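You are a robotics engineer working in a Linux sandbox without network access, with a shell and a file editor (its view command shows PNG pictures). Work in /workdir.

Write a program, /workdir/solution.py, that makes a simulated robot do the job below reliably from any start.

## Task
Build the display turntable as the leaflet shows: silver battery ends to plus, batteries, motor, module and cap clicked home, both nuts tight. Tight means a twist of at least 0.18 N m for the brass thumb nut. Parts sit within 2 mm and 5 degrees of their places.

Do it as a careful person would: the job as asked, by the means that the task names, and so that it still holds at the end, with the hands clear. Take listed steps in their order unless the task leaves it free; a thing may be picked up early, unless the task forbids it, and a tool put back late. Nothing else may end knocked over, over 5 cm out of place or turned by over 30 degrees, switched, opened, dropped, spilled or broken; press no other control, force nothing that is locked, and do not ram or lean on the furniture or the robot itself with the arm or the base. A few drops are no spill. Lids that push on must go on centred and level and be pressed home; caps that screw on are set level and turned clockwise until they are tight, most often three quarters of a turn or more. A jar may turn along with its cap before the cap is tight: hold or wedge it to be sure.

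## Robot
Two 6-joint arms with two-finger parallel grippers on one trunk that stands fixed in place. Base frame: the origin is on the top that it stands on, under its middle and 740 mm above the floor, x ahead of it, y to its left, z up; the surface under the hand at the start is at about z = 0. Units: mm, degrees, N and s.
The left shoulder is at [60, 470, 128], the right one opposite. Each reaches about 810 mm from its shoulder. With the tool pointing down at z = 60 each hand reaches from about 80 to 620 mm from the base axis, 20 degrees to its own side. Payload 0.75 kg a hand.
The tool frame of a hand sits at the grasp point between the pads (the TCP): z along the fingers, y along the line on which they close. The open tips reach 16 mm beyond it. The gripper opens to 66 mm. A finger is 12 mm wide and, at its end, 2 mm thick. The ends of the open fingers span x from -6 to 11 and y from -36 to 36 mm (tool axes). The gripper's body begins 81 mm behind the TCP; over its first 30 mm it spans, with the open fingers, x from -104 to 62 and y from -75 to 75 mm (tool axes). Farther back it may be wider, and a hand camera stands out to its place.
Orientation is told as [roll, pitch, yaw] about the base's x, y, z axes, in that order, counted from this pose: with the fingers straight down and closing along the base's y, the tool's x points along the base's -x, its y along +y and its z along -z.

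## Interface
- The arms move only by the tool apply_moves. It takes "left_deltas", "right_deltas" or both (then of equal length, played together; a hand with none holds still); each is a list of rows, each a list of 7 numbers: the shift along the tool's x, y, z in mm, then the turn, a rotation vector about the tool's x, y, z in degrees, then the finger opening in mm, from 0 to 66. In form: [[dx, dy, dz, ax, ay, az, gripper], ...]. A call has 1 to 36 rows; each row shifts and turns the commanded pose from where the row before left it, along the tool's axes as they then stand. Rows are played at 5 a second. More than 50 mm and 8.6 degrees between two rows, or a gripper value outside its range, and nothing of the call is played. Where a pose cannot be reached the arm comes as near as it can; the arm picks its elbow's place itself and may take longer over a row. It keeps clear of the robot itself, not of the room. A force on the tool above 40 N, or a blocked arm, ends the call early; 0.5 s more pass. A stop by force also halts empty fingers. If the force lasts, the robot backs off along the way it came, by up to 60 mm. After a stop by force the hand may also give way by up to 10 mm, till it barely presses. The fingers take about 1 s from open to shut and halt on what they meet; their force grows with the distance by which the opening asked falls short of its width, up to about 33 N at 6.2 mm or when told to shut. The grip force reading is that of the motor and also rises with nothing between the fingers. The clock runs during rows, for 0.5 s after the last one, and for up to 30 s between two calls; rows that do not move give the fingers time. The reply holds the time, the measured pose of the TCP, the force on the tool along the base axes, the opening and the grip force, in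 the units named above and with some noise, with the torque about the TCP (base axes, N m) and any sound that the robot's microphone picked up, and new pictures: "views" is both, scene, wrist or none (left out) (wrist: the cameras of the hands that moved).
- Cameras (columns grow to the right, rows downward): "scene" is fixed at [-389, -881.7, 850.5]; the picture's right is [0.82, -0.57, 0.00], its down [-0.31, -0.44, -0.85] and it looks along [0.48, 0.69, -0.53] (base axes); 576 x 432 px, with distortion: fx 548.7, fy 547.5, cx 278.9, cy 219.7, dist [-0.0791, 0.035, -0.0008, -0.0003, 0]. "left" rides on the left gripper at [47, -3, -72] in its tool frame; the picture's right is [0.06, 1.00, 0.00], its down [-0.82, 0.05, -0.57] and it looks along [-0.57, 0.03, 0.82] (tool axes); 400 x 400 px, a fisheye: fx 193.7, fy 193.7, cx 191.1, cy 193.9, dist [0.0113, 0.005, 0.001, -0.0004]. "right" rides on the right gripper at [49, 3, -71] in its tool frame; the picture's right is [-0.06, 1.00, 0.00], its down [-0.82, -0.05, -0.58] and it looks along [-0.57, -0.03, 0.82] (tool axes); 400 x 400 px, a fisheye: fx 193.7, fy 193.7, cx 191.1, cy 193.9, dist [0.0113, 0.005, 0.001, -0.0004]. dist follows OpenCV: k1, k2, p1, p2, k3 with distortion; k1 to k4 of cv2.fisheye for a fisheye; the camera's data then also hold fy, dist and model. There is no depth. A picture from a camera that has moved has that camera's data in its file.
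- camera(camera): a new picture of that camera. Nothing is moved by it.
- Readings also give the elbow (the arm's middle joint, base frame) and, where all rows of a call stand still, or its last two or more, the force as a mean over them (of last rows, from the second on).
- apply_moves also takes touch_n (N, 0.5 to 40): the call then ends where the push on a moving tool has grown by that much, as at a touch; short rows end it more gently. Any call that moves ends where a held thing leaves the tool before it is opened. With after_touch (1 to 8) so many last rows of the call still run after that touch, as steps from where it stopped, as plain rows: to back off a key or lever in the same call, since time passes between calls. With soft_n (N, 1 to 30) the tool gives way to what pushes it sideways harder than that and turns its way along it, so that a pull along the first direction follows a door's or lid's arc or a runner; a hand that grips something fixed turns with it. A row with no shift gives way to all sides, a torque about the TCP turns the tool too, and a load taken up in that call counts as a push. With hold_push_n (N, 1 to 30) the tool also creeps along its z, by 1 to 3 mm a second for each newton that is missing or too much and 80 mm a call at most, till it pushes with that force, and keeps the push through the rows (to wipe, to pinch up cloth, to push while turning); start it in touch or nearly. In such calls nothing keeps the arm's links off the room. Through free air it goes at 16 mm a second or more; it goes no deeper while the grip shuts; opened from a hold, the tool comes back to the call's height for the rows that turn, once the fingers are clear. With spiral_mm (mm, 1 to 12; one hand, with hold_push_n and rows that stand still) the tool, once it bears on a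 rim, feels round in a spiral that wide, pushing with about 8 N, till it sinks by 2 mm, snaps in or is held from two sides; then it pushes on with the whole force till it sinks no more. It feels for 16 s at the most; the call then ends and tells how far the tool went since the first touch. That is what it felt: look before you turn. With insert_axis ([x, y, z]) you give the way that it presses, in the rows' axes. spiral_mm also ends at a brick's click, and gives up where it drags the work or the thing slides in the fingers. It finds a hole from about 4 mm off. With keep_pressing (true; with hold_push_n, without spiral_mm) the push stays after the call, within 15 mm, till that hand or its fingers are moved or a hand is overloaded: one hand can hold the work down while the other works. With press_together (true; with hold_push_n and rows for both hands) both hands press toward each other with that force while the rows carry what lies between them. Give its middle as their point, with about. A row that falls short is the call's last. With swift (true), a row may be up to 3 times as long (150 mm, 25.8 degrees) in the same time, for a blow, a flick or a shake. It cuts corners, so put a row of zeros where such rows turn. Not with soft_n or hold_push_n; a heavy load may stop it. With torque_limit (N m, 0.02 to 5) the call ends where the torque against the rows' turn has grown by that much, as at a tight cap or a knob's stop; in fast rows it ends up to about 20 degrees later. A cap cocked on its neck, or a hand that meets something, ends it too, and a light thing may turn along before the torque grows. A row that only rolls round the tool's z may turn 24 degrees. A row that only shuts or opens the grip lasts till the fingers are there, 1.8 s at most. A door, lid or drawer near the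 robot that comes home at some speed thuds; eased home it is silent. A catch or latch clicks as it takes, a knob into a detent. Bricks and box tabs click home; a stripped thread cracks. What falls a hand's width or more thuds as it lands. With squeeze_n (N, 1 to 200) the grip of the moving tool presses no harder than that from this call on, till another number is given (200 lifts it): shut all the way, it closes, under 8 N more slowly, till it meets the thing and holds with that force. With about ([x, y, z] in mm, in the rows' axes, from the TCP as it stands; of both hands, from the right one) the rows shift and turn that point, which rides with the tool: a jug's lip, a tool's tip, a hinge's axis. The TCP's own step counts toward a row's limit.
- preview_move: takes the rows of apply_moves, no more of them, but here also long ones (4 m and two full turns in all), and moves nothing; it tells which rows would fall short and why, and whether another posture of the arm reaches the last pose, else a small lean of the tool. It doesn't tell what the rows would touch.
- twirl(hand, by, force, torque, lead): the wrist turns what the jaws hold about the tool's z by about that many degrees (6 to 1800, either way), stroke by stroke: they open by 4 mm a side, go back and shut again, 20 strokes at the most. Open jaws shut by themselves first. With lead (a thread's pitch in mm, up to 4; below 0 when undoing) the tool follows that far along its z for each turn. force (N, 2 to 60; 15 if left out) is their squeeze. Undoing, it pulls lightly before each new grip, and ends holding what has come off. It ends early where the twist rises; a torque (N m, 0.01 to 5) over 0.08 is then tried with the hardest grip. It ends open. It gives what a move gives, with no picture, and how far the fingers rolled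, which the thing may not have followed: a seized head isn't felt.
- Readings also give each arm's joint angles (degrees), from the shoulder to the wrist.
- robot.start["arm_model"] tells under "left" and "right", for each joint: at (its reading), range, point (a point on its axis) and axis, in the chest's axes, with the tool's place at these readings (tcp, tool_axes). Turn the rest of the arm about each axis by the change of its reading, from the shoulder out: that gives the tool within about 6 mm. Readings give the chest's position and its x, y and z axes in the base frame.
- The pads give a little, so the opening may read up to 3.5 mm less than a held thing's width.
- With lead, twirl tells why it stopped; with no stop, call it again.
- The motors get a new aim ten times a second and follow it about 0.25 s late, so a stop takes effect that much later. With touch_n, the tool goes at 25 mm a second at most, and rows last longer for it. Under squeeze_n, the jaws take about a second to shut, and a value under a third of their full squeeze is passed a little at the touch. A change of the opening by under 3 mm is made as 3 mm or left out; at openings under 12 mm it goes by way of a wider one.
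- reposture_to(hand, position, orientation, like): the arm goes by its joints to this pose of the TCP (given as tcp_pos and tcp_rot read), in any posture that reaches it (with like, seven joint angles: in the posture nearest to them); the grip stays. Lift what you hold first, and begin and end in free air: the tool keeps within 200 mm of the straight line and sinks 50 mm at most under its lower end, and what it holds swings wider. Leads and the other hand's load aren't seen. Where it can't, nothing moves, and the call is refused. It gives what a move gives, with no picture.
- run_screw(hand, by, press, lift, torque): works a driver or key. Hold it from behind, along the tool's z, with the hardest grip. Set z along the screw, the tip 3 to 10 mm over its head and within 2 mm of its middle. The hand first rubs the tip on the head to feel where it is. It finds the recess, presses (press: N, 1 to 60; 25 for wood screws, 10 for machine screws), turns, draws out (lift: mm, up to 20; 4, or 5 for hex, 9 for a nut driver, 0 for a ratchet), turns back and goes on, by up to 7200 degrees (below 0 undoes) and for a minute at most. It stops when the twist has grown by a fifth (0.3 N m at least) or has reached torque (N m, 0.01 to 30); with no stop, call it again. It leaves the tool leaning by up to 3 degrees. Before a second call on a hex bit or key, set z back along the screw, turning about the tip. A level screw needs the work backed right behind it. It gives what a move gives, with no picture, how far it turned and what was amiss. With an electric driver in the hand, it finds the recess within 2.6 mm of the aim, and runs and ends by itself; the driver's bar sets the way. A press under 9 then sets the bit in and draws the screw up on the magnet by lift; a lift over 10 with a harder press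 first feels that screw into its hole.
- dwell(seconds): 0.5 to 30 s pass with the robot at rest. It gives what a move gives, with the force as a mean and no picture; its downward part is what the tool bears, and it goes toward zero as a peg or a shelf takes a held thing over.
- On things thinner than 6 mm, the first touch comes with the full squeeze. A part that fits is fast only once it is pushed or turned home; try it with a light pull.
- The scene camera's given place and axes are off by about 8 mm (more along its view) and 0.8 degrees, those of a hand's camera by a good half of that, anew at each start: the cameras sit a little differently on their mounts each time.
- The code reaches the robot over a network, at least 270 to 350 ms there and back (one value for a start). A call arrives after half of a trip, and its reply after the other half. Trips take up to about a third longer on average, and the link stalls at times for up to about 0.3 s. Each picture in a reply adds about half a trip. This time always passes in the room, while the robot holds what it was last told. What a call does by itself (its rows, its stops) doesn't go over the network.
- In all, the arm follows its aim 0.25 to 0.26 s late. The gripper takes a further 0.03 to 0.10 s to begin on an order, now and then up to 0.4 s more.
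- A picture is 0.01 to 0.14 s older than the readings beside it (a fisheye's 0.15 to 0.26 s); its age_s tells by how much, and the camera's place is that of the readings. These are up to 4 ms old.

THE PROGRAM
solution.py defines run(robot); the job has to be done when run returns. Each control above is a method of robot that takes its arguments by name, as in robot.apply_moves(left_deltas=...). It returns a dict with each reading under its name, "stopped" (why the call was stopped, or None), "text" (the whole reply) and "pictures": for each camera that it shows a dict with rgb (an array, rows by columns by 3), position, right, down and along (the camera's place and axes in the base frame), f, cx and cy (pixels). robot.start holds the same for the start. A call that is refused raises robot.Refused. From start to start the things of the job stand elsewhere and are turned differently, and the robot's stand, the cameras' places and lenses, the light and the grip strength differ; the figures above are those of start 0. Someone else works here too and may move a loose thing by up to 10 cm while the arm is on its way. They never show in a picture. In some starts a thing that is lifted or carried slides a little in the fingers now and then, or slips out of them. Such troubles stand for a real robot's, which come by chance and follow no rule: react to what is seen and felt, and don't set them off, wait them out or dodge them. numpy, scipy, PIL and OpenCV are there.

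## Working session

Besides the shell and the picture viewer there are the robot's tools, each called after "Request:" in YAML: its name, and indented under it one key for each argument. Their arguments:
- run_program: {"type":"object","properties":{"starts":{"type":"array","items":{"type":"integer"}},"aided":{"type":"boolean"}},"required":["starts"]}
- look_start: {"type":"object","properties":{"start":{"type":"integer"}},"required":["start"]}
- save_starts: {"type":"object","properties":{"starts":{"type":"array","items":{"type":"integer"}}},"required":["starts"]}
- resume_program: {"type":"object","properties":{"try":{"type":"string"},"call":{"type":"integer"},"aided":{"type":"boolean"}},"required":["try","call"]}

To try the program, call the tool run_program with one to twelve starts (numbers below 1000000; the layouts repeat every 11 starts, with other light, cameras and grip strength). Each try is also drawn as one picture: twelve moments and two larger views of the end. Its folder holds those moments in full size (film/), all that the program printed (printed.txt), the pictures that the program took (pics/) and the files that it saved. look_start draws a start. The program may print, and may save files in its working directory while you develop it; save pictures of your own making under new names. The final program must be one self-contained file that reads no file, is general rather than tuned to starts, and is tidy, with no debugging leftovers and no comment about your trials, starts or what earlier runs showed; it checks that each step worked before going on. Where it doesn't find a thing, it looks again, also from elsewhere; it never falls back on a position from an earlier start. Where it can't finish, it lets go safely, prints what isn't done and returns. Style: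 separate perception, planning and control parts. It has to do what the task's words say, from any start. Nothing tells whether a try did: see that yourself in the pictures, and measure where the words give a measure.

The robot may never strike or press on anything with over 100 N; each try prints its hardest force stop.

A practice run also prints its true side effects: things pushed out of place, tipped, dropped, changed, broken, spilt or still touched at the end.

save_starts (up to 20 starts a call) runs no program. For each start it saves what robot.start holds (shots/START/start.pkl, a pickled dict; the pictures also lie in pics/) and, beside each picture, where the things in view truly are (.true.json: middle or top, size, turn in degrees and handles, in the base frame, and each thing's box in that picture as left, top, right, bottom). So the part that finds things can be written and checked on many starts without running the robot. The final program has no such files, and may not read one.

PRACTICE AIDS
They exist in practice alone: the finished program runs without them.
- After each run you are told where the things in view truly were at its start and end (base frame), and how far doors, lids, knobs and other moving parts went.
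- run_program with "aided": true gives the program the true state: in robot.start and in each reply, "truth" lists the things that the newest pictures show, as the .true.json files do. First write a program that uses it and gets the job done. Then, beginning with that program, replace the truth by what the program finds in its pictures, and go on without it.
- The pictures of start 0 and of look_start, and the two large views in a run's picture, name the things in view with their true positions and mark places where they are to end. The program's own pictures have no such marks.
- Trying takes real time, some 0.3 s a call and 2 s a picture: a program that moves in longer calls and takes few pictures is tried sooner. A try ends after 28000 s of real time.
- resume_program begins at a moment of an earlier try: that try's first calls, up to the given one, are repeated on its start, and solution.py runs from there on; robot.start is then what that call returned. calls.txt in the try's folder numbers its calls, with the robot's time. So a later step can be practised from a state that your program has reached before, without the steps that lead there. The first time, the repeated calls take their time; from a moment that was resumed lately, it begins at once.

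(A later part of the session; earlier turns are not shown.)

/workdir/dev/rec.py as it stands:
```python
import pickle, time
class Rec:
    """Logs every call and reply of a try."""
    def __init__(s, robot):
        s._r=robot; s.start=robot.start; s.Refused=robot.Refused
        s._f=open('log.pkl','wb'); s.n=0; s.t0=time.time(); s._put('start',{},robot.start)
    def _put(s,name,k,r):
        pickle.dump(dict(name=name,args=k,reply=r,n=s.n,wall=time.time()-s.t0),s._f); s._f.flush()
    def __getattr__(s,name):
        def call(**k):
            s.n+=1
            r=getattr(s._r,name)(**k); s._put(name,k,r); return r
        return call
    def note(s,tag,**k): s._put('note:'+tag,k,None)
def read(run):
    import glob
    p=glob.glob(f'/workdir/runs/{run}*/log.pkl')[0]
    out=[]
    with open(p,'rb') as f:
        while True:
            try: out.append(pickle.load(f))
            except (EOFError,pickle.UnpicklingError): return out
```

```bash
cd /workdir; cat src/40_planning.py src/45_finding.py
```

```text
# =====================================================================================
# Planning
# =====================================================================================

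PAD = np.array([1.5, 0.0, 12.0])  # the point of the tool that takes a part's middle
LEANS = (0, 7, -7, 14, -14, 21, -21, 28, -28, 36, -36, 45, -45, 55, -55)
HAND_BODY = np.array([(x, y, -78.0) for x in np.linspace(-104, 66, 11) for y in np.linspace(-75, 75, 9)]
                     + [(x, y, z) for x in (-104, 80) for y in (-75, 0, 75) for z in (-115, -170)]
                     + [(x, y, -62.0) for x in (35, 50, 65) for y in (-18, 0, 18)])
MAT = Shape([box(BOARD_SIZE, 0, BOARD_TOP, edges="tbo")], spacing=6)
LEAFLET_STAND = Shape([box((100, 440), -60, 330, (50, 0))]), shift(170, 0, 0) @ pitch(31)
MAST = Shape([rod(90, 0, 600)])
FEET = [((0, 0), 55), ((60, 470), 108), ((60, -470), 108)]
WALL = 640.0  # to the left of the mat's middle


@dataclass(eq=False)
class Part:
    kind: Kind
    pose: np.ndarray
    score: float = 1.0
    spread: tuple = ()

    @property
    def position(self):
        return self.pose[:3, 3]

    @property
    def middle(self):
        return carry(self.pose, self.kind.patch_middle)

    def overlaps(self, other):
        return length((self.middle - other.middle)[:2]) < max(self.kind.patch, other.kind.patch, 9) + 3


class Workplace:
    """Where everything is, as last seen."""

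    def __init__(self, chassis):
        self.chassis = self.mat = chassis
        self.loose, self.built = [], []

    def move_chassis(self, chassis):
        for part in self.built:
            part.pose = chassis @ inverse(self.chassis) @ part.pose
        self.chassis = chassis

    def beyond_mat(self, points):
        """How far outside the mat's edge points lie."""
        return (abs(carry(inverse(self.mat), points)[..., :2]) - BOARD_SIZE / 2).max(-1)

    def floor(self, points):
        return BOARD_TOP * (self.beyond_mat(points) < 0)

    def from_wall(self, points):
        return WALL - carry(inverse(self.mat), points)[..., 1]

    def could_lie_at(self, point):
        """Whether a point is on the open bench, off the leaflet and the robot's own feet."""
        x, y, _ = carry(inverse(self.mat), point)
        on_bench = 40 < point[0] and x < 330 and -560 < y < WALL - 15
        on_leaflet = x > 162 and abs(y) < 228
        return on_bench and not on_leaflet and all(length(point[:2] - at) > radius for at, radius in FEET)

    def things(self, but=None):
        return [(CHASSIS, self.chassis)] + [(part.kind.shape, part.pose)
                                            for part in self.loose + self.built if part is not but]

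    def distance(self, points, but=None):
        """How far each point is from the nearest thing, up to 40 mm."""
        distance = np.minimum(np.minimum(points[:, 2], self.from_wall(points)), 40.0)
        stand, place = LEAFLET_STAND
        for shape, frame in self.things(but) + [(MAT, self.mat), (stand, self.mat @ place),
                                                (MAST, np.eye(4))]:
            local = carry(inverse(frame), points)
            near = ((local > shape.skin.min(0) - 40) & (local < shape.skin.max(0) + 40)).all(1)
            if near.any():
                distance[near] = np.minimum(distance[near], shape.distance(local[near]))
        return distance


@lru_cache
def hand_points(opening):
    """Points on the hand, and the room that each needs."""
    points = np.vstack([Fingers(opening).surface(), HAND_BODY])
    return points, np.clip(1.0 + 0.07 * (Fingers.TIP_Z - points[:, 2]), 1.0, 8.0)


def hand_clearance(workplace, hand, opening, but=None):
    points, room = hand_points(round(opening))
    return float((workplace.distance(carry(hand, points), but) - room).min())


def posture(workplace, arm, hand):
    """The joint angles for a pose, or None if it is out of reach or the elbow has no room."""
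    joints = arm.solve(hand)
    return joints if joints is not None and elbow_room(workplace, arm, joints) > 0 else None


def elbow_room(workplace, arm, joints):
    return workplace.from_wall(arm.chain.elbow_corners(joints)).min() - 14


def grip_of(kind, yaw, lean):
    """The hand's pose in a part's frame."""
    height = kind.tips + 7 * abs(np.sin(lean * RAD)) + (Fingers.TIP_Z - PAD[2]) * np.cos(lean * RAD)
    return spin(yaw) @ shift(0, 0, height) @ pitch(lean) @ pose(POINTING_DOWN) @ shift(*-PAD)


def strain(arm, hand):
    """A quick measure of how awkward a pose is for an arm."""
    stretch = arm.chain.stretch(moved(hand, 20 * Z))
    if stretch > 0.988:
        return np.inf
    outward = heading(hand[:3, 3] - arm.chain.shoulder)
    roll = wrap(heading(np.cross(hand[:3, 1], Z)) - outward)
    return ((max(stretch - 0.92, 0) / 0.04) ** 2 + (angle_between(hand[:3, 2], -Z) / 16) ** 2
            + (roll / 150) ** 2 + (max(abs(roll) - 140, 0) / 15) ** 2)


def crowding(workplace, arm, hand, opening, but=None):
    """A measure of how near the hand comes to other things; infinite if it cannot be there."""
    raised = moved(hand, 15 * Z)
    clearance = hand_clearance(workplace, hand, opening, but)
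    if clearance < 0 or posture(workplace, arm, raised) is None or arm.solve(hand) is None:
        return np.inf
    above = hand_clearance(workplace, raised, opening, but)
    return 3 * max(1 - clearance / 2, 0) ** 2 + 6 * max(1 - above / 10, 0) ** 2


def easiest(workplace, arm, hands, opening, but=None):
    """The best of these poses of the hand and its cost, or None."""
    best = np.inf, None
    for cost, hand in sorted(((strain(arm, hand), hand) for hand in hands), key=lambda item: item[0]):
        if cost >= best[0]:
            break
        cost += crowding(workplace, arm, hand, opening, but)
        if cost < best[0]:
            best = cost, hand
    return best


@dataclass
class Carry:
    """A way to take a part somewhere."""
    cost: float = np.inf
    arm: object = None
    grip: np.ndarray = None
    target: np.ndarray = None


def plan_carry(workplace, arm, part, target, symmetry, leans):
    """The grip with which an arm best takes a part to a target pose or a symmetric one."""
    kind, best = part.kind, Carry()
    yaws = np.arange(kind.grip_turns) * 360 / kind.grip_turns
    turns = [target @ spin(k * 360 / symmetry) for k in range(symmetry)]
    options = []
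    for lean in leans:
        for first in yaws[yaws < 360 / symmetry]:
            grips = [grip_of(kind, yaw, lean) for yaw in yaws[(yaws - first) % (360 / symmetry) == 0]]
            ends = [part.pose @ grip for grip in grips], [turned @ grips[0] for turned in turns]
            least = sum(min(strain(arm, hand) for hand in hands) for hands in ends)
            options.append((least + (lean / 20) ** 2, lean, ends))
    for least, lean, (takes, puts) in sorted(options, key=lambda option: option[0]):
        if least >= best.cost:
            break
        taking, hand = easiest(workplace, arm, takes, kind.width + 9, part)
        if taking < best.cost:
            cost = taking + easiest(workplace, arm, puts, kind.width + 6, part)[0] + (lean / 20) ** 2
            if cost < best.cost:
                best = Carry(cost, arm, inverse(part.pose) @ hand, target)
    return best


def within_reach(workplace, arm, hand):
    """That pose, or else the nearest one toward or away from the shoulder that the arm can take."""
    inward = unit((arm.chain.shoulder - hand[:3, 3]) * (1, 1, 0))
    for _ in range(60):
        if arm.chain.stretch(hand) > 0.985:
            hand = moved(hand, 4 * inward)
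        elif arm.chain.stretch(hand) < 0.75 and posture(workplace, arm, hand) is None:
            hand = moved(hand, -8 * inward)
        else:
            break
    return hand


def plan_travel(workplace, arm, goal, opening, load=None, held=None):
    """Joint angles along the lowest way to a pose that keeps the hand and its load clear."""
    def clearance(hand):
        room = hand_clearance(workplace, hand, opening, load)
        if load:
            room = min(room, workplace.distance(carry(hand @ held, load.kind.shape.skin), load).min())
        return room

    start = arm.hand
    needed = min(clearance(start), clearance(goal)) - 1
    best = -np.inf, None
    low, high = sorted((start[2, 3], goal[2, 3]))
    for height in [low, *(high + np.arange(0, 180, 20))]:
        stops = [within_reach(workplace, arm, moved(end, (height - end[2, 3]) * Z))
                 for end in (start, goal) if height > end[2, 3] + 3] + [goal]
        try:
            way = arm.route(stops)
        except OutOfReach:
            continue
        margin = np.inf
        for joints in way:
            hand = arm.calibration.hand(joints)
            aside = min(length((hand - end)[:2, 3]) + length(gap(hand, end)[3:]) for end in (start, goal))
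            margin = min(margin, clearance(hand) - min(needed + 0.5 * aside, 22),
                         elbow_room(workplace, arm, joints) + 4)
        if margin >= 0:
            return way
        best = max(best, (margin, way), key=lambda item: item[0])
    if best[0] < -12:
        raise OutOfReach(f"the {arm.side} arm finds no clear way to {goal[:3, 3].round()}")
    return best[1]
# Large parts first, since they explain what would pass for small ones; look-alikes together.
SEARCH_ORDER = [(PLATTER,), (RED,), (BLUE,), (PLATE,), (WHITE,), (BATTERY,), (MODULE,),
                (YELLOW, NUT, MOTOR), (CAP, BALL)]
CLOSE_RANGE = 115.0


@dataclass
class Blob:
    """A patch of paint in a picture."""
    picture: Picture
    point: np.ndarray
    strength: float

    def at_height(self, height):
        eye = self.picture.eye
        return eye + (self.point - eye) * (height - eye[2]) / (self.point[2] - eye[2])

    def shows_any(self, things):
        """Whether the line of sight to the blob meets one of these things."""
        ends = np.array([self.picture.eye, self.at_height(-10.0)])
        for shape, frame in things:
            eye, end = carry(inverse(frame), ends)
            if shape.hides(eye, end[None], 3.0)[0]:
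                return True
        return False


def find_blobs(picture, kind, height=16.0):
    """Patches of the paint and the size that a kind of part has."""
    above = picture.eye[2] - height
    scale = max(above / 170, kind.patch / 9)
    points, pixels = picture.plan(picture.eye, [2.6 * above] * 2, height, scale)
    paint = picture.paint(kind.paint, pixels) * picture.shows(pixels)
    radius = kind.patch / scale
    inner = cv2.GaussianBlur(np.float32(paint), (0, 0), 0.5 * radius)
    around = [cv2.warpAffine(inner, np.c_[np.eye(2), 1.8 * radius * way[:2]], inner.shape[::-1])
              for way in circle(8)]
    strength = inner - np.max([a + b for a, b in zip(around[:4], around[4:])], 0) / 2
    peaks = (inner == cv2.dilate(inner, np.ones((2 * int(radius) + 1,) * 2))) & (strength > 0.13)
    return [Blob(picture, point, float(value)) for point, value in zip(points[peaks], strength[peaks])]


def likeness(kind, frame, picture):
    """How well the picture shows a kind's paints where they would be: up to 1."""
    value = 1.0
    for paint, points in kind.spots.items():
        pixels = picture.project(carry(frame, points))[None]
        shown = picture.shows(pixels)
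        share = picture.paint(paint, pixels)[shown].mean() if shown.any() else 0.25
        value *= 0.4 + 0.6 * min(share / 0.65, 1)
    return value


def rest_poses(workplace, kind, blob, tumbled):
    """Poses in which a part may lie if that blob is its patch, each with how unsure it is.

    A part stands upright, leans on the mat's edge or, if it has tumbled, lies on its side.
    """
    patch = kind.patch_middle
    yaws = [0] if kind.is_round else range(0, 360, 24)
    loose_yaw = 0.01 if kind.symmetry == 24 else 12

    def resting(rotation, floor):
        lowest = (kind.shape.skin @ rotation[2]).min() if rotation[2, 2] < 1 else 0
        return pose(rotation, blob.at_height(floor - lowest + rotation[2] @ patch) - rotation @ patch)

    local = carry(inverse(workplace.mat), blob.point)[:2]
    beyond = abs(local) - BOARD_SIZE / 2
    reach = np.linalg.norm(kind.shape.skin[:, :2], axis=1).max()
    floors = [floor for floor, sign in ((BOARD_TOP, 1), (0.0, -1)) if sign * beyond.max() < 14]
    if tumbled:
        return [(resting(turn(Z * yaw) @ turn(Y * 90), floor), (4, 4, 4, 10, 1, 0.01))
                for floor in floors for yaw in range(0, 360, 30)]
    poses = [(resting(turn(Z * yaw), floor), (4, 4, 1.2, 0.01 if kind is BATTERY else 0.3, 0.3, loose_yaw))
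             for floor in floors for yaw in yaws]
    for axis in (0, 1):
        if -10 < beyond[axis] < reach + 10 and beyond[1 - axis] < reach and kind is not BALL:
            hinge = np.cross(Z, workplace.mat[:3, axis] * np.sign(local[axis]))
            steepest = min(np.arcsin(min(BOARD_TOP / (0.85 * reach), 1)) / RAD, 52)
            for tilt in np.arange(steepest, 0.4 * steepest, -13):
                poses += [(resting(turn(hinge * tilt) @ turn(Z * yaw), 0.0),
                           (4, 4, 2, 0.01 if kind is BATTERY else 7, 7, loose_yaw)) for yaw in yaws]
    return poses


def recognise(workplace, kind, blob, pictures, tumbled=False):
    """The part of that kind whose pose best explains a blob."""
    poses = rest_poses(workplace, kind, blob, tumbled)
    looks = [likeness(kind, guess, blob.picture) for guess, _ in poses]
    pixel = length(blob.point - blob.picture.eye) / blob.picture.focal[0]
    reaches = np.clip(np.array([4, 3, 2, 1.4, 1, 0.8]) * np.clip(kind.patch / 12 / pixel, 0.4, 1.6), 0.8, 7)
    parts = []
    for (guess, spread), look in zip(poses, looks):
        if look > max(looks) - 0.25:
            fit = fit_shape(kind.shape, guess, pictures, spread, reaches)
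            score = fit.score * max(likeness(kind, fit.pose, picture) for picture in pictures)
            score *= ramp(blob.strength, -0.1, 0.55) * (1 if tilt_of(guess) < 1 else 0.93)
            parts.append(Part(kind, fit.pose, score, spread))
    return max(parts, key=lambda part: part.score)


def sight(workplace, kind, pictures, known, spot):
    """Parts of one kind that pictures seem to show, apart from the known things."""
    blobs = [blob for picture in pictures for blob in find_blobs(picture, kind)
             if blob.strength > 0.25 and workplace.could_lie_at(blob.point)
             and (spot is None or length((blob.point - spot)[:2]) < CLOSE_RANGE)]
    blobs.sort(key=lambda blob: -blob.strength / length(blob.point - blob.picture.eye))
    tried, parts = [], []
    for blob in blobs:
        again = sum(length(blob.point - point) < kind.patch + 6 for point in tried)
        if again < 2 and len(tried) < (20 if kind is BALL else 10) and not blob.shows_any(known):
            tried.append(blob.point)
            views = [blob.picture] if spot is None else pictures
            parts.append(recognise(workplace, kind, blob, views)); log('S',kind,blob,parts[-1].score,parts[-1].pose)
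            if parts[-1].score < 0.6 and kind is CAP:
                parts.append(recognise(workplace, kind, blob, views, tumbled=True)); log('S',kind,blob,parts[-1].score,parts[-1].pose)
    return [part for part in parts if part.score > kind.least_score]


def take_stock(workplace, pictures, kinds, spot=None):
    """The loose parts of these kinds that pictures show.

    Pictures that one arm took of one spot are used together; else each is judged by itself.
    """
    found = []
    groups = [group for group in SEARCH_ORDER if set(group) & set(kinds)]
    others = [part for part in workplace.loose if not any(part.kind in group for group in groups)]
    for group in groups:
        known = [(CHASSIS, workplace.chassis)] + [
            (part.kind.shape, part.pose) for part in workplace.built + others + found]
        parts = [part for kind in group for part in sight(workplace, kind, pictures, known, spot)]
        for part in sorted(parts, key=lambda part: -part.score):
            if not any(part.overlaps(other) for other in found if other.kind in group):
                found.append(part)
    return found
```

```bash
cd /workdir; cat src/50_control.py dev/m_base.py dev/m_x.py dev/m_e5.py dev/m_e7.py
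```

```text
# =====================================================================================
# Control
# =====================================================================================

class Arm:
    """One arm with its hand. Poses are true ones, as far as the calibration knows them."""

    STIFFNESS = np.array([43.0, 265.0, 227.0, 10.4, 37.0, 10.4]) * RAD  # N m per degree
    SAG = np.array([0.0, -1.1, -0.45, 0.0, 0.0, 0.0])                   # degrees
    FRICTION = np.array([0.27, 0.62, 0.4, 0.0, 0.0, 0.3])               # degrees

    def __init__(self, robot, side):
        self.robot, self.side = robot, side
        self.chain = Chain(robot.start, side)
        self.joints = np.array(robot.start[side + "_joint angles"], float)[JOINTS]
        self.heard = ""
        self._read(robot.start)
        self.aim = self.joints.copy()
        self.sag = self.SAG.copy()
        self.opening = float(np.clip(self.width, 0, 66))
        mount = inverse(self.chain.forward(self.joints)) @ camera_pose(robot.start["pictures"][side])
        self.calibration = Calibration(self.chain, mount)

    # ---- state

    @property
    def hand(self):
        return self.calibration.hand(self.joints)

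    def _read(self, reply):
        side = self.side
        rotation = Rotation.from_euler("xyz", reply[side + "_tcp_rot"], degrees=True).as_matrix()
        coarse = np.array(reply[side + "_joint angles"], float)[JOINTS]
        tool = self.chain.base @ pose(rotation @ POINTING_DOWN, reply[side + "_tcp_pos"])
        fine = self.chain.inverse(tool, coarse)
        self.joints = coarse if fine is None else fine
        self.width = reply[side + "_gripper_width"]
        self.squeeze = reply[side + "_grasp_force"]
        self.force = np.array(reply.get(side + "_mean force") or reply[side + "_force"], float)
        self.reply = reply

    def solve(self, frame, seed=None):
        """The readings at which the hand truly is at that pose, or None if out of reach."""
        joints = self.chain.inverse(frame, None if seed is None else seed + self.calibration.zeros)
        if joints is None:
            return None
        joints = joints - self.calibration.zeros
        low, high = self.chain.limits.T
        return joints if ((joints > low + 3) & (joints < high - 3)).all() else None

    # ---- calls to the robot

    def play(self, aims, opening=None, still=1, look=False, **options):
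        """Sends the motors' aim through these joint angles; returns a picture if asked to."""
        self.opening = self.opening if opening is None else float(np.clip(opening, 0, 66))
        rows, reached = [], []
        here, frame = self.aim, self.chain.forward(self.aim)
        for aim in aims:
            step = gap(frame, self.chain.forward(aim))
            count = int(max(length(step[:3]) / 44, length(step[3:]) / 7.8, abs(aim - here).max() / 7.8)) + 1
            for joints in np.linspace(here, aim, count + 1)[1:]:
                following = self.chain.forward(joints)
                rows.append([*map(float, gap(frame, following)), self.opening])
                reached.append(joints)
                frame = following
            here = np.array(aim)
        rows += [[0.0] * 6 + [self.opening]] * still
        reached += [here] * still
        for first in range(0, len(rows), 36):
            views = "wrist" if look and first + 36 >= len(rows) else "none"
            self.take(self.robot.apply_moves(
                **{self.side + "_deltas": rows[first:first + 36]}, views=views, **options))
            self.aim = reached[:first + 36][-1]
            if self.reply["stopped"] or "short" in self.reply["text"]:
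                self.forget_aim()
                return self.look() if look else None
        if look:
            shot = self.reply["pictures"][self.side]
            return Picture(shot, self.joints, self.width, self.calibration)
        return None

    def roll(self, angle, rate=23.0, still=1, **options):
        """Turns the last joint alone, by at most `rate` degrees a row; clockwise is positive."""
        count = int(abs(angle) / rate) + 1
        rows = [[0.0] * 5 + [angle / count, self.opening]] * count + [[0.0] * 6 + [self.opening]] * still
        self.take(self.robot.apply_moves(**{self.side + "_deltas": rows}, views="none", **options))
        self.aim = self.aim + angle * self.chain.clockwise
        if self.reply["stopped"]:
            self.forget_aim()

    def take(self, reply):
        self._read(reply)
        self.heard += str(reply.get("heard") or "")

    def reposture(self, joints):
        """Goes to these joint angles in a way that leaves the motors' aim exactly known."""
        tool = inverse(self.chain.base) @ self.chain.forward(joints)
        angles = Rotation.from_matrix(tool[:3, :3] @ POINTING_DOWN).as_euler("xyz", degrees=True)
        self.take(self.robot.reposture_to(
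            hand=self.side, position=tool[:3, 3].tolist(), orientation=angles.tolist(),
            like=np.insert(joints, 2, 0.0).tolist()))
        self.aim = np.array(joints)

    def forget_aim(self):
        """After a stop, or a move of the robot's own, the aim is where the arm is."""
        self.aim = self.joints + self.sag

    def look(self):
        return self.play([], still=2, look=True)

    def _learn_sag(self, motion):
        """A joint that has just moved freely trails its aim by its friction and its sag."""
        for k in (1, 2):
            if abs(motion[k]) > 0.15:
                seen = self.aim[k] - self.joints[k] - np.sign(motion[k]) * self.FRICTION[k]
                self.sag[k] += 0.5 * (seen - self.sag[k])

    # ---- free moves

    def route(self, stops, stride=28.0):
        """Joint angles along a smooth way round the shoulder, through these poses."""
        way = [self.joints]
        for stop in stops:
            start, end = way[-1], self.solve(stop)
            if end is None:
                raise OutOfReach(f"the {self.side} arm cannot reach {stop[:3, 3].round()}")
            ends = [self.calibration.hand(q)[:3, 3] - self.chain.shoulder for q in (start, end)]
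            polar = np.array([(length(v[:2]), heading(v) * RAD, v[2]) for v in ends])
            count = int(max(length(ends[1] - ends[0]) / stride, abs(end - start)[3:].max() / 6.5)) + 1
            for even in np.arange(1, count + 1) / count:
                share = even - 0.6 * np.sin(2 * np.pi * even) / (2 * np.pi) * (count > 3)
                radius, bearing, height = polar[0] + share * (polar[1] - polar[0])
                blend = start + share * (end - start)
                position = self.chain.shoulder + (radius * np.cos(bearing), radius * np.sin(bearing), height)
                joints = self.solve(pose(self.calibration.hand(blend)[:3, :3], position), blend)
                way.append(blend if joints is None else joints)
        return way[1:]

    def follow(self, way, opening=None, look=False):
        return self.play([joints + self.sag for joints in way], opening, 3 if look else 1, look)

    def go(self, goal, opening=None, look=False, stride=28.0):
        return self.follow(self.route([goal], stride), opening, look)

    # ---- fine moves

    def step(self, motion, look=False):
        """Turns the joints by small angles, against their friction."""
        before = self.joints
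        wanted = before + motion + self.sag + np.sign(motion) * self.FRICTION
        aim = np.where((abs(motion) < 0.05) & (self.FRICTION > 0), self.aim, wanted)
        stuck = (self.FRICTION == 0) & (abs(motion) > 0.1) & (abs(motion) < 0.5)
        kick = aim + stuck * (0.6 * np.sign(motion) - motion)
        picture = self.play([kick, aim], still=2 if look else 1, look=look)
        self._learn_sag(self.joints - before)
        return picture

    def steer(self, goal, point, ahead, by_wrist, look=False):
        """One step toward a pose along its `ahead` vector, bringing a point of the tool into line.

        The wrist's joints move more finely than the arm's, so the last corrections are theirs.
        """
        jacobian, hand = self.chain.jacobian(self.joints + self.calibration.zeros, point)
        axis = unit(ahead) if length(ahead) > 0 else Z
        aside = carry(goal, point) - carry(hand, point)
        aside -= axis * (aside @ axis)
        twist = turn_of(goal[:3, :3] @ hand[:3, :3].T)
        if not by_wrist:
            return self.step(np.linalg.solve(jacobian, np.r_[ahead + aside, twist]), look)
        motion = np.linalg.solve(jacobian, np.r_[ahead, 0, 0, 0])
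        flat = np.eye(3) - np.outer(axis, axis)
        wrist = np.vstack([flat @ jacobian[:3, 3:], axis @ jacobian[3:, 3:]])
        motion[3:] += np.linalg.lstsq(wrist, np.r_[aside, twist @ axis], rcond=None)[0]
        return self.step(motion, look)

    def approach(self, goal, point, axis, distances):
        """Comes toward a pose against an axis, by way of these distances from it."""
        for k, distance in enumerate(distances):
            left = (carry(self.hand, point) - carry(goal, point)) @ axis
            self.steer(goal, point, -axis * max(left - distance, 0.3), by_wrist=k >= 2)

    def bearing_down(self, force, point):
        """By how much the aim must lead for a point of the tool to push straight down."""
        jacobian = self.chain.jacobian(self.joints + self.calibration.zeros, point)[0]
        return jacobian[2] * -force / (1000 * RAD * self.STIFFNESS)

    def lower(self, goal, point, limit, enough=0.0, stride=2.0):
        """Lets a point of the tool sink toward its place, pushing only if something is in the way.

        The joints are aimed so that the push is straight down and the hand gives way sideways.
        Returns the height that is left.
        """
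        start, joints, slack = self.hand, self.joints, self.aim - self.joints
        push, stalled = 0.0, 0
        top = height = (carry(start, point) - carry(goal, point))[2]
        while height > enough and stalled < 2 and "snap" not in self.heard:
            joints = self.solve(moved(start, (height - stride - top) * Z), joints)
            if joints is None:
                raise OutOfReach(f"the {self.side} arm cannot lower its hand there")
            self.play([joints + slack + self.bearing_down(push, point)])
            before, height = height, (carry(self.hand, point) - carry(goal, point))[2]
            log('     lower', push, carry(self.hand, point) - carry(goal, point), turn_of(self.hand[:3,:3]@goal[:3,:3].T), self.force, self.heard)
            if before - height > 0.7 * stride:
                push = stalled = 0
            elif before - height < 0.35 * stride:
                stalled += push >= limit
                push = min(push + max(2.5, limit / 5), limit)
        return height
from rec import Rec
import json, glob, time
np.set_printoptions(precision=2,suppress=True,linewidth=200)
def down(position, yaw=0.0, lean=(0,0,0)):
    return pose(turn(np.array(lean,float)) @ turn(Z*yaw) @ POINTING_DOWN, position)
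def aim_at(point, local, yaw, lean=(0,0,0)):
    f=down((0,0,0),yaw,lean); f[:3,3]=np.array(point,float)-f[:3,:3]@np.array(local,float); return f
def bearing(arm,p): return heading(np.array(p,float)-arm.chain.shoulder)
def outward(arm,p,angle):
    d=unit(np.r_[(np.array(p,float)-arm.chain.shoulder)[:2],0]); return np.cross(d,Z)*angle
BODY=np.array([(x,y,z) for x in(-104,-60,-20,20,70) for y in(-75,-35,0,35,75) for z in(-70,-111,-160)],float)
def clear(f,ch):
    P=carry(f,np.vstack([Fingers(66).surface(),BODY]))
    L=carry(inverse(ch),P)
    leaf=(abs(L[:,1])<225)&(L[:,0]>150+0.5*L[:,2])&(L[:,2]<300)
    return not leaf.any() and CHASSIS.distance(L).min()>14 and P[:,2].min()>22 and np.hypot(P[:,0],P[:,1]).min()>60
def reach(arm,point,local,yaw,lean=(0,0,0),ch=None):
    for a in (0,8,-8,16,24):
        f=aim_at(point,local,yaw,np.array(lean)+outward(arm,point,a))
        q=arm.solve(f)
        if q is not None and arm.chain.stretch(f)<0.97 and abs(q[5])<170 and (ch is None or clear(f,ch)) and arm.chain.elbow_corners(q)[:,1].max()<(585 if ch is None else ch[1,3]+626): return f
def park(arm):
    s=1 if arm.side=='left' else -1
    arm.go(down((340,s*440,220),0),66)
def calibrate(robot,arm):
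    c=arm.calibration
    p=Picture(robot.start['pictures'][arm.side],arm.joints0,66,c)
    f=find_fingers(p); c.add_fingers(p,f); c.solve()
    s=1 if arm.side=='left' else -1
    for spot in ((340,s*60),(340,s*160),(340,-s*20)):
        p=arm.go(reach(arm,(*spot,10),(35,0,200),bearing(arm,(*spot,0))*0.5),look=True)
        f=search_chassis(p,chassis_guesses(p))
        if f: break
    c.add_chassis(p,f); c.solve()
    for yaw,d,lean in ((0,150,(0,0,0)),(70,140,(0,0,0)),(140,140,(0,0,0)),(-70,140,(0,0,0)),(-140,140,(0,0,0)),(0,130,(20*s,0,0)),(0,130,(-20*s,0,0)),(30,170,(0,14,0)),(-30,120,(0,-24,0))):
        centre=c.chassis[:3,3]+(0,0,16)
        g=reach(arm,centre,(35,0,d),bearing(arm,centre)+yaw,lean,c.chassis)
        if g is None: print('no reach');continue
        p=arm.go(g,look=True); robot.note('calib',side=arm.side)
        f=search_chassis(p,[c.chassis]) or search_chassis(p,chassis_guesses(p))
        if f is None: print('no fit'); continue
        e=gap(c.chassis,f.pose); c.add_chassis(p,f); c.solve()
        pass
    print(c.values)
exec(open('/workdir/dev/m_base.py').read())
say=log
WORDS={'battery':BATTERY,'module':MODULE,'motor':MOTOR,'white':WHITE,'yellow':YELLOW,'blue':BLUE,'red d':RED,'top plate':PLATE,'nut':NUT,'ball':BALL,'platter':PLATTER,'cap':CAP}
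TRUE={0:(313,110),1:(363,110),7:(363,110),8:(363,110),9:(363,110),2:(363,10),5:(363,10),3:(313,-40),6:(313,-40),10:(313,-40),4:(313,60)}
def setup(robot,layout=17):
    arms={s:Arm(robot,s) for s in('left','right')}
    for a in arms.values(): a.joints0=a.joints.copy()
    for a in arms.values(): a.reposture(a.solve(down((340,440*(1 if a.side=='left' else -1),220),0)))
    calibrate(robot,arms['right']); park(arms['right']); calibrate(robot,arms['left'])
    L,R=arms['left'],arms['right']
    R.chain.relocate(L.calibration.chassis@inverse(R.calibration.chassis))
    w=Workplace(L.calibration.chassis)
    F=w.chassis@inverse(shift(*TRUE[layout%11],0))
    for t in json.load(open(f'/workdir/shots/{layout}/pics/000_scene.true.json'))['things']:
        for k,v in WORDS.items():
            if k in t['name']: w.loose.append(Part(v,F@shift(t['centre'][0],t['centre'][1],t['foot_top_z'][0])@spin(t['yaw'])))
    w.F=F
    return arms,w
def travel(w,arm,goal,opening,look=False,load=None,held=None):
    return arm.follow(plan_travel(w,arm,goal,arm.width if load else opening,load,held),opening,look)
def pick(w,arm,part,grip):
    kind=part.kind; shape=kind.shape; guess=part.pose
    spread=(4,4,.4,.01 if kind is BATTERY else .3,.3,8 if kind.symmetry<24 else .01)
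    p1=travel(w,arm,within_reach(w,arm,moved(part.pose@grip,Z*45)),min(66,kind.width+30),True)
    T=[w.F@shift(t['centre'][0],t['centre'][1],t['foot_top_z'][0])@spin(t['yaw']) for t in arm.reply.get('truth',[]) if any(k in t['name'] and v is kind for k,v in WORDS.items())]
    T=sorted((t for t in T if t[2,3]<15),key=lambda t:length(t[:3,3]-guess[:3,3]))
    if T and length(T[0][:3,3]-guess[:3,3])>8: part.pose=T[0]; say('MOVED'); return None
    f=fit_shape(shape,guess,[p1],spread,(4,3,2,1.4,1,.8)); say(kind.name,'fit',f.score,gap(guess,f.pose))
    g=f.pose@grip
    arm.go(moved(g,Z*22),min(66,kind.width+9))
    arm.approach(g,PAD,Z,(15,9,4,0)); say('  at',carry(arm.hand,PAD)-carry(g,PAD))
    p2=arm.look()
    f=fit_shape(shape,f.pose,[p1,p2],spread,(2,1.4,1,.8)); say(' fit2',f.score,gap(guess,f.pose))
    before=inverse(arm.hand)@f.pose
    arm.play([],0,still=2)
    p3=arm.look(); say(' closed',arm.width,arm.squeeze,arm.force)
    f3=fit_shape(shape,f.pose,[p3],(1.5,1.5,.3,spread[3],.5,min(spread[5],2)),(3,2,1.4,1,.8)); held=inverse(arm.hand)@f3.pose
    say(' before',before[:3,3],'held',held[:3,3],gap(inverse(grip),held),f3.score)
    arm.go(moved(arm.hand,Z*35),stride=10)
    return held
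def inhand(arm,kind,held,p):
    f=fit_shape(kind.shape,p.hand@held,[p],(1,1,.7,.01 if kind is BATTERY else 1.5,1.5,2 if kind.symmetry<24 else .01),(3,2,1.4,1,.8)); h=inverse(p.hand)@f.pose
    say(' inhand',gap(held,h),f.score,arm.width)
    return h
def refit(w,p,hiders):
    f=fit_shape(CHASSIS,w.chassis,[p],(2,2,.3,.1,.1,1),hiders=hiders+[(q.kind.shape,q.pose) for q in w.built]); say(' chassis',gap(w.chassis,f.pose),f.score,f.points)
    return f
def fetch(arms,w,kind,seat,side=None):
    target=w.chassis@seat
    plans=[(plan_carry(w,a,p,target,kind.symmetry,LEANS[:9]),p) for p in w.loose if p.kind is kind for s,a in arms.items() if side in(None,s)]
    plan,part=min(plans,key=lambda x:x[0].cost); arm=plan.arm
    say('PLAN',kind.name,plan.cost,arm and arm.side,arm and angle_between(plan.grip[:3,2],-Z))
    if arm is None: return None
    for a in arms.values():
        if a is not arm and abs(a.hand[1,3])<400: a.go(moved(a.hand,Z*0)); travel(w,a,down((340,440*(1 if a.side=='left' else -1),220),0),66)
    held=pick(w,arm,part,plan.grip)
    if held is None: return fetch(arms,w,kind,seat,side)
    w.last=arm
    cost,goal=easiest(w,arm,[target@spin(k*360/kind.symmetry)@inverse(held) for k in range(kind.symmetry)],kind.width+6,part)
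    say(' put cost',cost,arm.chain.stretch(goal))
    p=travel(w,arm,within_reach(w,arm,moved(goal,Z*(kind.guide+(35 if kind in(PLATE,PLATTER) else 25)))),0,True,part,held)
    inhand(arm,kind,held,p); refit(w,p,[(kind.shape,p.hand@held)])
    return arm,part,held,goal
def finish(w,arm,part,held,goal):
    kind=part.kind
    arm.play([arm.joints+arm.SAG],kind.width+6,still=3)
    p=arm.go(within_reach(w,arm,moved(arm.hand,Z*40)),look=True,stride=10)
    seat=goal@held
    f=fit_shape(kind.shape,seat,[p],(1,1,2,.01 if kind is BATTERY else 2,2,2),hiders=[]); say(' seated',gap(seat,f.pose),f.score)
    w.loose.remove(part); part.pose=seat; w.built.append(part)

import pickle,io
class Pk(pickle.Pickler):
    def persistent_id(s,o):
        if isinstance(o,Kind): return ('kind',o.name)
        if isinstance(o,Rec): return ('robot',)
        if isinstance(o,type) and o.__name__ in globals() and globals()[o.__name__] is o and o is not Rec and o.__module__==Kind.__module__: return ('class',o.__name__)
    def reducer_override(s,o):
        if type(o).__module__==Kind.__module__ and not isinstance(o,type) and hasattr(o,'__dict__'): return object.__new__,(type(o),),{k:v for k,v in o.__dict__.items() if k not in('_slopes',)}|({'_slopes':{}} if isinstance(o,Picture) else {})
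        return NotImplemented
def save(robot,tag,state):
    with open(f'state_{tag}.pkl','wb') as f: Pk(f).dump(state)
    say('SAVED',tag,'call',robot.n)
def load(robot,run,tag):
    class U(pickle.Unpickler):
        def persistent_load(s,i): return robot if i[0]=='robot' else globals()[i[1]] if i[0]=='class' else [k for k in WORDS.values() if k.name==i[1]][0]
    return U(open(glob.glob(f'/workdir/runs/{run}*/state_{tag}.pkl')[0],'rb')).load()
def other(reply): return [l for l in reply['text'].splitlines() if not l.startswith(('time_s','left_','right_','chest','left joints','right joints','pictures','truth'))]
exec(open('/workdir/dev/m_x.py').read())
E5=np.eye(6)[5]
def tr(arm,word,z=60): return [(t['centre'],t['yaw']) for t in arm.reply.get('truth',[]) if word in t['name'] and t['centre'][2]>z]
def screw(robot,w,arm,held,goal):
    point=np.array([0,0,held[2,3]]); axis=carry(goal,held[:3,3])
    def where(): return carry(arm.hand,point)-axis
    def show(t): say(t,'j5',arm.joints[5],where(),'tilt',(arm.hand[:3,2]+Z)[:2]/RAD,'lead',arm.aim-arm.joints,'F',arm.force,'T',arm.reply[arm.side+'_torque'],arm.width,arm.heard,tr(arm,'nut'),tr(arm,'chassis',0))
    show('start'); h=where()[2]
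    for stroke in range(12):
        arm.play([arm.joints+arm.sag],34,still=2)
        q=arm.joints.copy(); q[5]=150
        arm.play([q+arm.sag])
        g=pose(turn_between(arm.hand[:3,2],-Z)@arm.hand[:3,:3]); g[:3,3]=axis+Z*h-g[:3,:3]@point
        for i in range(2):
            J,_=arm.chain.jacobian(arm.joints+arm.calibration.zeros,point)
            arm.step(np.linalg.solve(J,np.r_[carry(g,point)-carry(arm.hand,point),turn_of(g[:3,:3]@arm.hand[:3,:3].T)]))
        show('centred'); arm.play([],0,still=2,squeeze_n=8); arm.look(); show('shut')
        base=arm.joints+arm.sag+arm.bearing_down(4,point); tight=False
        for k in range(5):
            arm.play([base-60*k*E5,base-60*(k+1)*E5]); show('  turn')
            if (arm.joints-arm.aim)[5]>0.75: tight=True; break
        arm.look(); show('end'); h=max(where()[2],0) if stroke<1 else h-0.83
        if tight: break
    return show
def step(robot,arms,w,kind,seat):
    if kind is PLATTER:
        red=[p for p in w.built if p.kind is RED][0]; arm=arms['right']; c=w.chassis[:3,3]+Z*102
        for a in arms.values():
            if a is not arm: travel(w,a,down((340,440,220),0),66)
        ps=[travel(w,arm,reach(arm,c,(10,0,45),bearing(arm,c)+y),66,True) for y in(0,60)]
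        top=Shape([box((8.8,8.8),31,48.7,edges='ts'),rod(4.2,48.7,58,edges='ts')])
        fs=[fit_shape(top,red.pose@spin(a),ps,(1,1,1,.3,.3,10),(2,1.4,1,.8)) for a in range(0,90,15)]
        say([(round(f.score,2),round(heading(f.pose[:3,0])%90,1)) for f in fs],[t['yaw'] for t in arm.reply['truth'] if 'red d' in t['name']])
        f=max(fs,key=lambda f:f.score); seat=seat@spin(heading((inverse(w.chassis)@f.pose)[:3,0]))
    r=fetch(arms,w,kind,seat)
    if r is None: return
    arm,part,held,goal=r; point=held[:3,3]; g=kind.guide
    if kind is PLATE: arm.approach(goal,point,Z,(48,45,42,36,30))
    elif kind is PLATTER: arm.approach(goal,point,Z,(42,36))
    else: arm.go(moved(goal,Z*(g+18)))
    arm.approach(goal,point,Z,(g+12,g+8,g+5,g+3,g+1.5)); say('  at',carry(arm.hand,point)-carry(goal,point))
    arm.heard=''
    h=arm.lower(goal,point,28 if kind.clicks else 3,-3 if kind.clicks or kind is NUT else -1)
    inhand(arm,kind,held,arm.look())
    if kind is NUT:
        save(robot,'nut',(arms,w,arm,part,held,goal))
        screw(robot,w,arm,held,goal)
        save(robot,'snug',(arms,w,arm,part,held,goal))
        return True
    finish(w,arm,part,held,goal)
    refit(w,arm.look(),[])
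def run(robot):
    robot=Rec(robot); arms,w=setup(robot)
    for i,(kind,seat) in enumerate(LEAFLET):
        save(robot,i,(arms,w))
        if step(robot,arms,w,kind,seat): break
exec(open('/workdir/dev/m_e5.py').read())
def screw(robot,w,arm,held,goal,h=6.0):
    point=np.array([0,0,held[2,3]]); axis=carry(goal,held[:3,3])
    def where(): return carry(arm.hand,point)-axis
    def show(t): say(t,'j5',arm.joints[5],where(),'lead5',(arm.joints-arm.aim)[5],'Tz',arm.reply[arm.side+'_torque'][2],'Fz',arm.force[2],arm.width,arm.heard,tr(arm,'nut'),tr(arm,'chassis',0),other(arm.reply),arm.reply['time_s'])
    def regrip(h,to=150):
        arm.play([arm.joints+arm.sag],34,still=2)
        arm.roll(arm.aim[5]-to)
        g=pose(turn_between(arm.hand[:3,2],-Z)@arm.hand[:3,:3]); g[:3,3]=axis+Z*h-g[:3,:3]@point
        for i in range(2):
            J,_=arm.chain.jacobian(arm.joints+arm.calibration.zeros,point)
            arm.step(np.linalg.solve(J,np.r_[carry(g,point)-carry(arm.hand,point),turn_of(g[:3,:3]@arm.hand[:3,:3].T)]))
        arm.play([],0,still=2,squeeze_n=200); arm.play([arm.joints+arm.sag+arm.bearing_down(5,point)]); show('shut')
    for stroke in range(10):
        regrip(h)
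        arm.roll(300,rate=23 if h>2 else 12,still=1,torque_limit=0.08); show('  turn')
        h=max(h-0.83,0.3)
        if arm.reply['stopped']: break
    for i in range(3):
        regrip(0.3,arm.joints[5]); arm.roll(14,rate=4,still=0); show('  twist'); arm.play([],still=3); show('   hold'); say([k for k in arm.reply if 'mean' in k])
def run(robot):
    robot=Rec(robot); arms,w,arm,part,held,goal=load(robot,'024','snug')
    arm.look(); screw(robot,w,arm,held,goal,4.0); finish(w,arm,part,held,goal)
    for i,(kind,seat) in enumerate(LEAFLET):
        if i<10: continue
        save(robot,i,(arms,w))
        if step(robot,arms,w,kind,seat):
            arms,w,arm,part,held,goal=load(robot,os.path.basename(os.getcwd()),'snug'); finish(w,arm,part,held,goal)
import os
```

```bash
cd /workdir; cat build.py dev/tools.py dev/data.py dev/rec.py dev/t24.py
```

```text
"""build.py [dev_main.py]: concatenates src/*.py into solution.py (with a dev main appended) and dev/lib.py"""
import glob,sys
text='\n\n'.join(open(f).read() for f in sorted(glob.glob('/workdir/src/*.py')))
open('/workdir/dev/lib.py','w').write(text)
if len(sys.argv)>1: text+='\n\nimport sys; sys.path.insert(0,"/workdir/dev")\n'+open(sys.argv[1]).read()
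open('/workdir/solution.py','w').write(text)
from lib import *
import lib, rec, pickle, time
np.set_printoptions(precision=2,suppress=True,linewidth=200)
class Fake:
    def __init__(s,start): s.start=start
def pictures_of(log):
    """arms, [(side, Picture, entry)]"""
    arms={s:Arm(Fake(log[0]['reply']),s) for s in('left','right')};out=[]
    for e in log:
        r=e['reply']
        if not r or 'left_tcp_pos' not in r: continue
        for s,c in r['pictures'].items():
            if s in arms:
                a=arms[s];a._read(r);out.append((s,Picture(c,a.joints,a.width,a.calibration),e))
    return arms,out
def draw(p,items,k=3,crop=True,size=None,pad=25):
    im=cv2.resize(p.rgb,None,fx=k,fy=k,interpolation=cv2.INTER_CUBIC);U=[]
    for it,col in zip(items,[(255,0,255),(0,255,0),(0,255,255),(255,255,0)]*9):
        sh,fr=it[:2];c=visible_contour(sh,fr,p,it[2] if len(it)>2 else ());uv=p.project(carry(fr,c[0]));U.append(uv)
        for a in uv: cv2.circle(im,tuple(((a+.5)*k-.5).round().astype(int)),1 if k>4 else 0,col,-1)
    if crop and len(U[0]):
        m=(U[0].min(0)+U[0].max(0))/2*k;h=int((np.ptp(U[0],axis=0).max()/2+pad)*k)
        im=cv2.getRectSubPix(im,(2*h,2*h),(float(round(m[0]))+.5,float(round(m[1]))+.5))
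    return cv2.resize(im,(size,size),interpolation=cv2.INTER_AREA) if size else im
def sheet(ims,cols,path='/workdir/pics/a.png'):
    ims=list(ims)
    while len(ims)%cols: ims.append(ims[0]*0)
    cv2.imwrite(path,np.vstack([np.hstack(ims[i:i+cols]) for i in range(0,len(ims),cols)])[:,:,::-1])
def label(im,t):
    im=np.ascontiguousarray(im);cv2.putText(im,t,(2,13),0,.45,(0,0,0),3);cv2.putText(im,t,(2,13),0,.45,(255,255,255),1);return im
def calibrated(run):
    """arms, pictures with the note of their call; calibration redone from 'calib' pictures"""
    import os
    log=rec.read(run);arms,P=pictures_of(log)
    notes={e['n']:e for e in log if e['name'].startswith('note')}
    cache=f'/workdir/dev/cal_{run}.pkl'
    if os.path.exists(cache): vals=pickle.load(open(cache,'rb'))
    else:
        vals={}
        for side,a in arms.items():
            c=a.calibration;ps=[(p,e) for s,p,e in P if s==side]
            f=find_fingers(ps[0][0]);c.add_fingers(ps[0][0],f);c.solve()
            for p,e in ps:
                if notes.get(e['n'],{}).get('name')!='note:calib': continue
                p.locate(c)
                f=(c.chassis_views and search_chassis(p,[c.chassis])) or search_chassis(p,chassis_guesses(p))
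                if f: c.add_chassis(p,f);c.solve()
            vals[side]=c.values
        pickle.dump(vals,open(cache,'wb'))
    out=[]
    for s,a in arms.items(): a.calibration.adopt(vals[s])
    for s,p,e in P:
        p.locate(arms[s].calibration);p.side=s;p.n=e['n'];n=notes.get(e['n'],{})
        p.tag=n.get('name','note:')[5:];p.thing=n.get('args',{}).get('thing');p.truth=e['reply'].get('truth');out.append(p)
    return arms,out
def crop(p,point,mm,size):
    uv=p.project(np.array(point,float));h=mm/length(p.eye-point)*p.focal[0]
    k=size/(2*h);M=np.array([[k,0,size/2-k*uv[0]],[0,k,size/2-k*uv[1]]])
    return cv2.warpAffine(p.rgb,M,(size,size),flags=cv2.INTER_CUBIC)
def uncache(ps):
    for p in ps:
        p._slopes={}
        for k in('light','tone','paints'): p.__dict__.pop(k,None)
def ground_view(p,centre,size,height,scale):
    pts,px=p.plan(centre,size,height,scale); return cv2.remap(p.rgb,px,None,cv2.INTER_LINEAR),px,pts
def finger_mask(p): return p.clear
from tools import *
import json
WORDS={'battery':BATTERY,'module':MODULE,'motor':MOTOR,'white':WHITE,'yellow':YELLOW,'blue':BLUE,'red d':RED,'top plate':PLATE,'nut':NUT,'ball':BALL,'platter':PLATTER,'cap':CAP}
TRUE={0:(313,110),1:(363,110),7:(363,110),8:(363,110),9:(363,110),2:(363,10),5:(363,10),3:(313,-40),6:(313,-40),10:(313,-40),4:(313,60)}
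RUNS=[('009',0)]+[(f'010_start{s}',s) for s in range(12,22)]
def kind_of(t):
    for k,v in WORDS.items():
        if k in t['name']: return v
def dataset(run,start):
    """pictures in the TRUE base frame, and true things"""
    arms,P=calibrated(run); C=shift(*TRUE[start%11],0)
    for s,a in arms.items():
        a.chain.relocate(C@inverse(a.calibration.chassis))
    for p in P: p.locate(arms[p.side].calibration)
    for s,a in arms.items():
        c=a.calibration
        for p in P:
            if p.side==s and p.tag=='calib': c.chassis_views=[0]; c.add_chassis(p,Fit(C,1,np.eye(6),1))
    T=[]
    for p in P:
        for t in p.truth or []:
            k=kind_of(t)
            if k and t['centre'][1]>-540 and not any(u['kind'] is k and length(np.subtract(u['centre'],t['centre']))<6 for u in T): T.append(dict(t,kind=k))
    return arms,P,T,C
import pickle, time
class Rec:
    """Logs every call and reply of a try."""
    def __init__(s, robot):
        s._r=robot; s.start=robot.start; s.Refused=robot.Refused
        s._f=open('log.pkl','wb'); s.n=0; s.t0=time.time(); s._put('start',{},robot.start)
    def _put(s,name,k,r):
        pickle.dump(dict(name=name,args=k,reply=r,n=s.n,wall=time.time()-s.t0),s._f); s._f.flush()
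    def __getattr__(s,name):
        def call(**k):
            s.n+=1
            r=getattr(s._r,name)(**k); s._put(name,k,r); return r
        return call
    def note(s,tag,**k): s._put('note:'+tag,k,None)
def read(run):
    import glob
    p=glob.glob(f'/workdir/runs/{run}*/log.pkl')[0]
    out=[]
    with open(p,'rb') as f:
        while True:
            try: out.append(pickle.load(f))
            except (EOFError,pickle.UnpicklingError): return out
from tools import *
import sys,collections
L=rec.read(sys.argv[1])
known=('time_s','left_','right_','chest','left joints','right joints','pictures','truth')
for e in L:
    r=e['reply']
    if r and 'text' in r and e['n']:
        x=[l for l in r['text'].splitlines() if not l.startswith(known)]
        if x: print(e['n'],r.get('time_s'),x[:3],[k for k in r if not k.startswith(known) and k not in('stopped','text')],r['stopped'])
```

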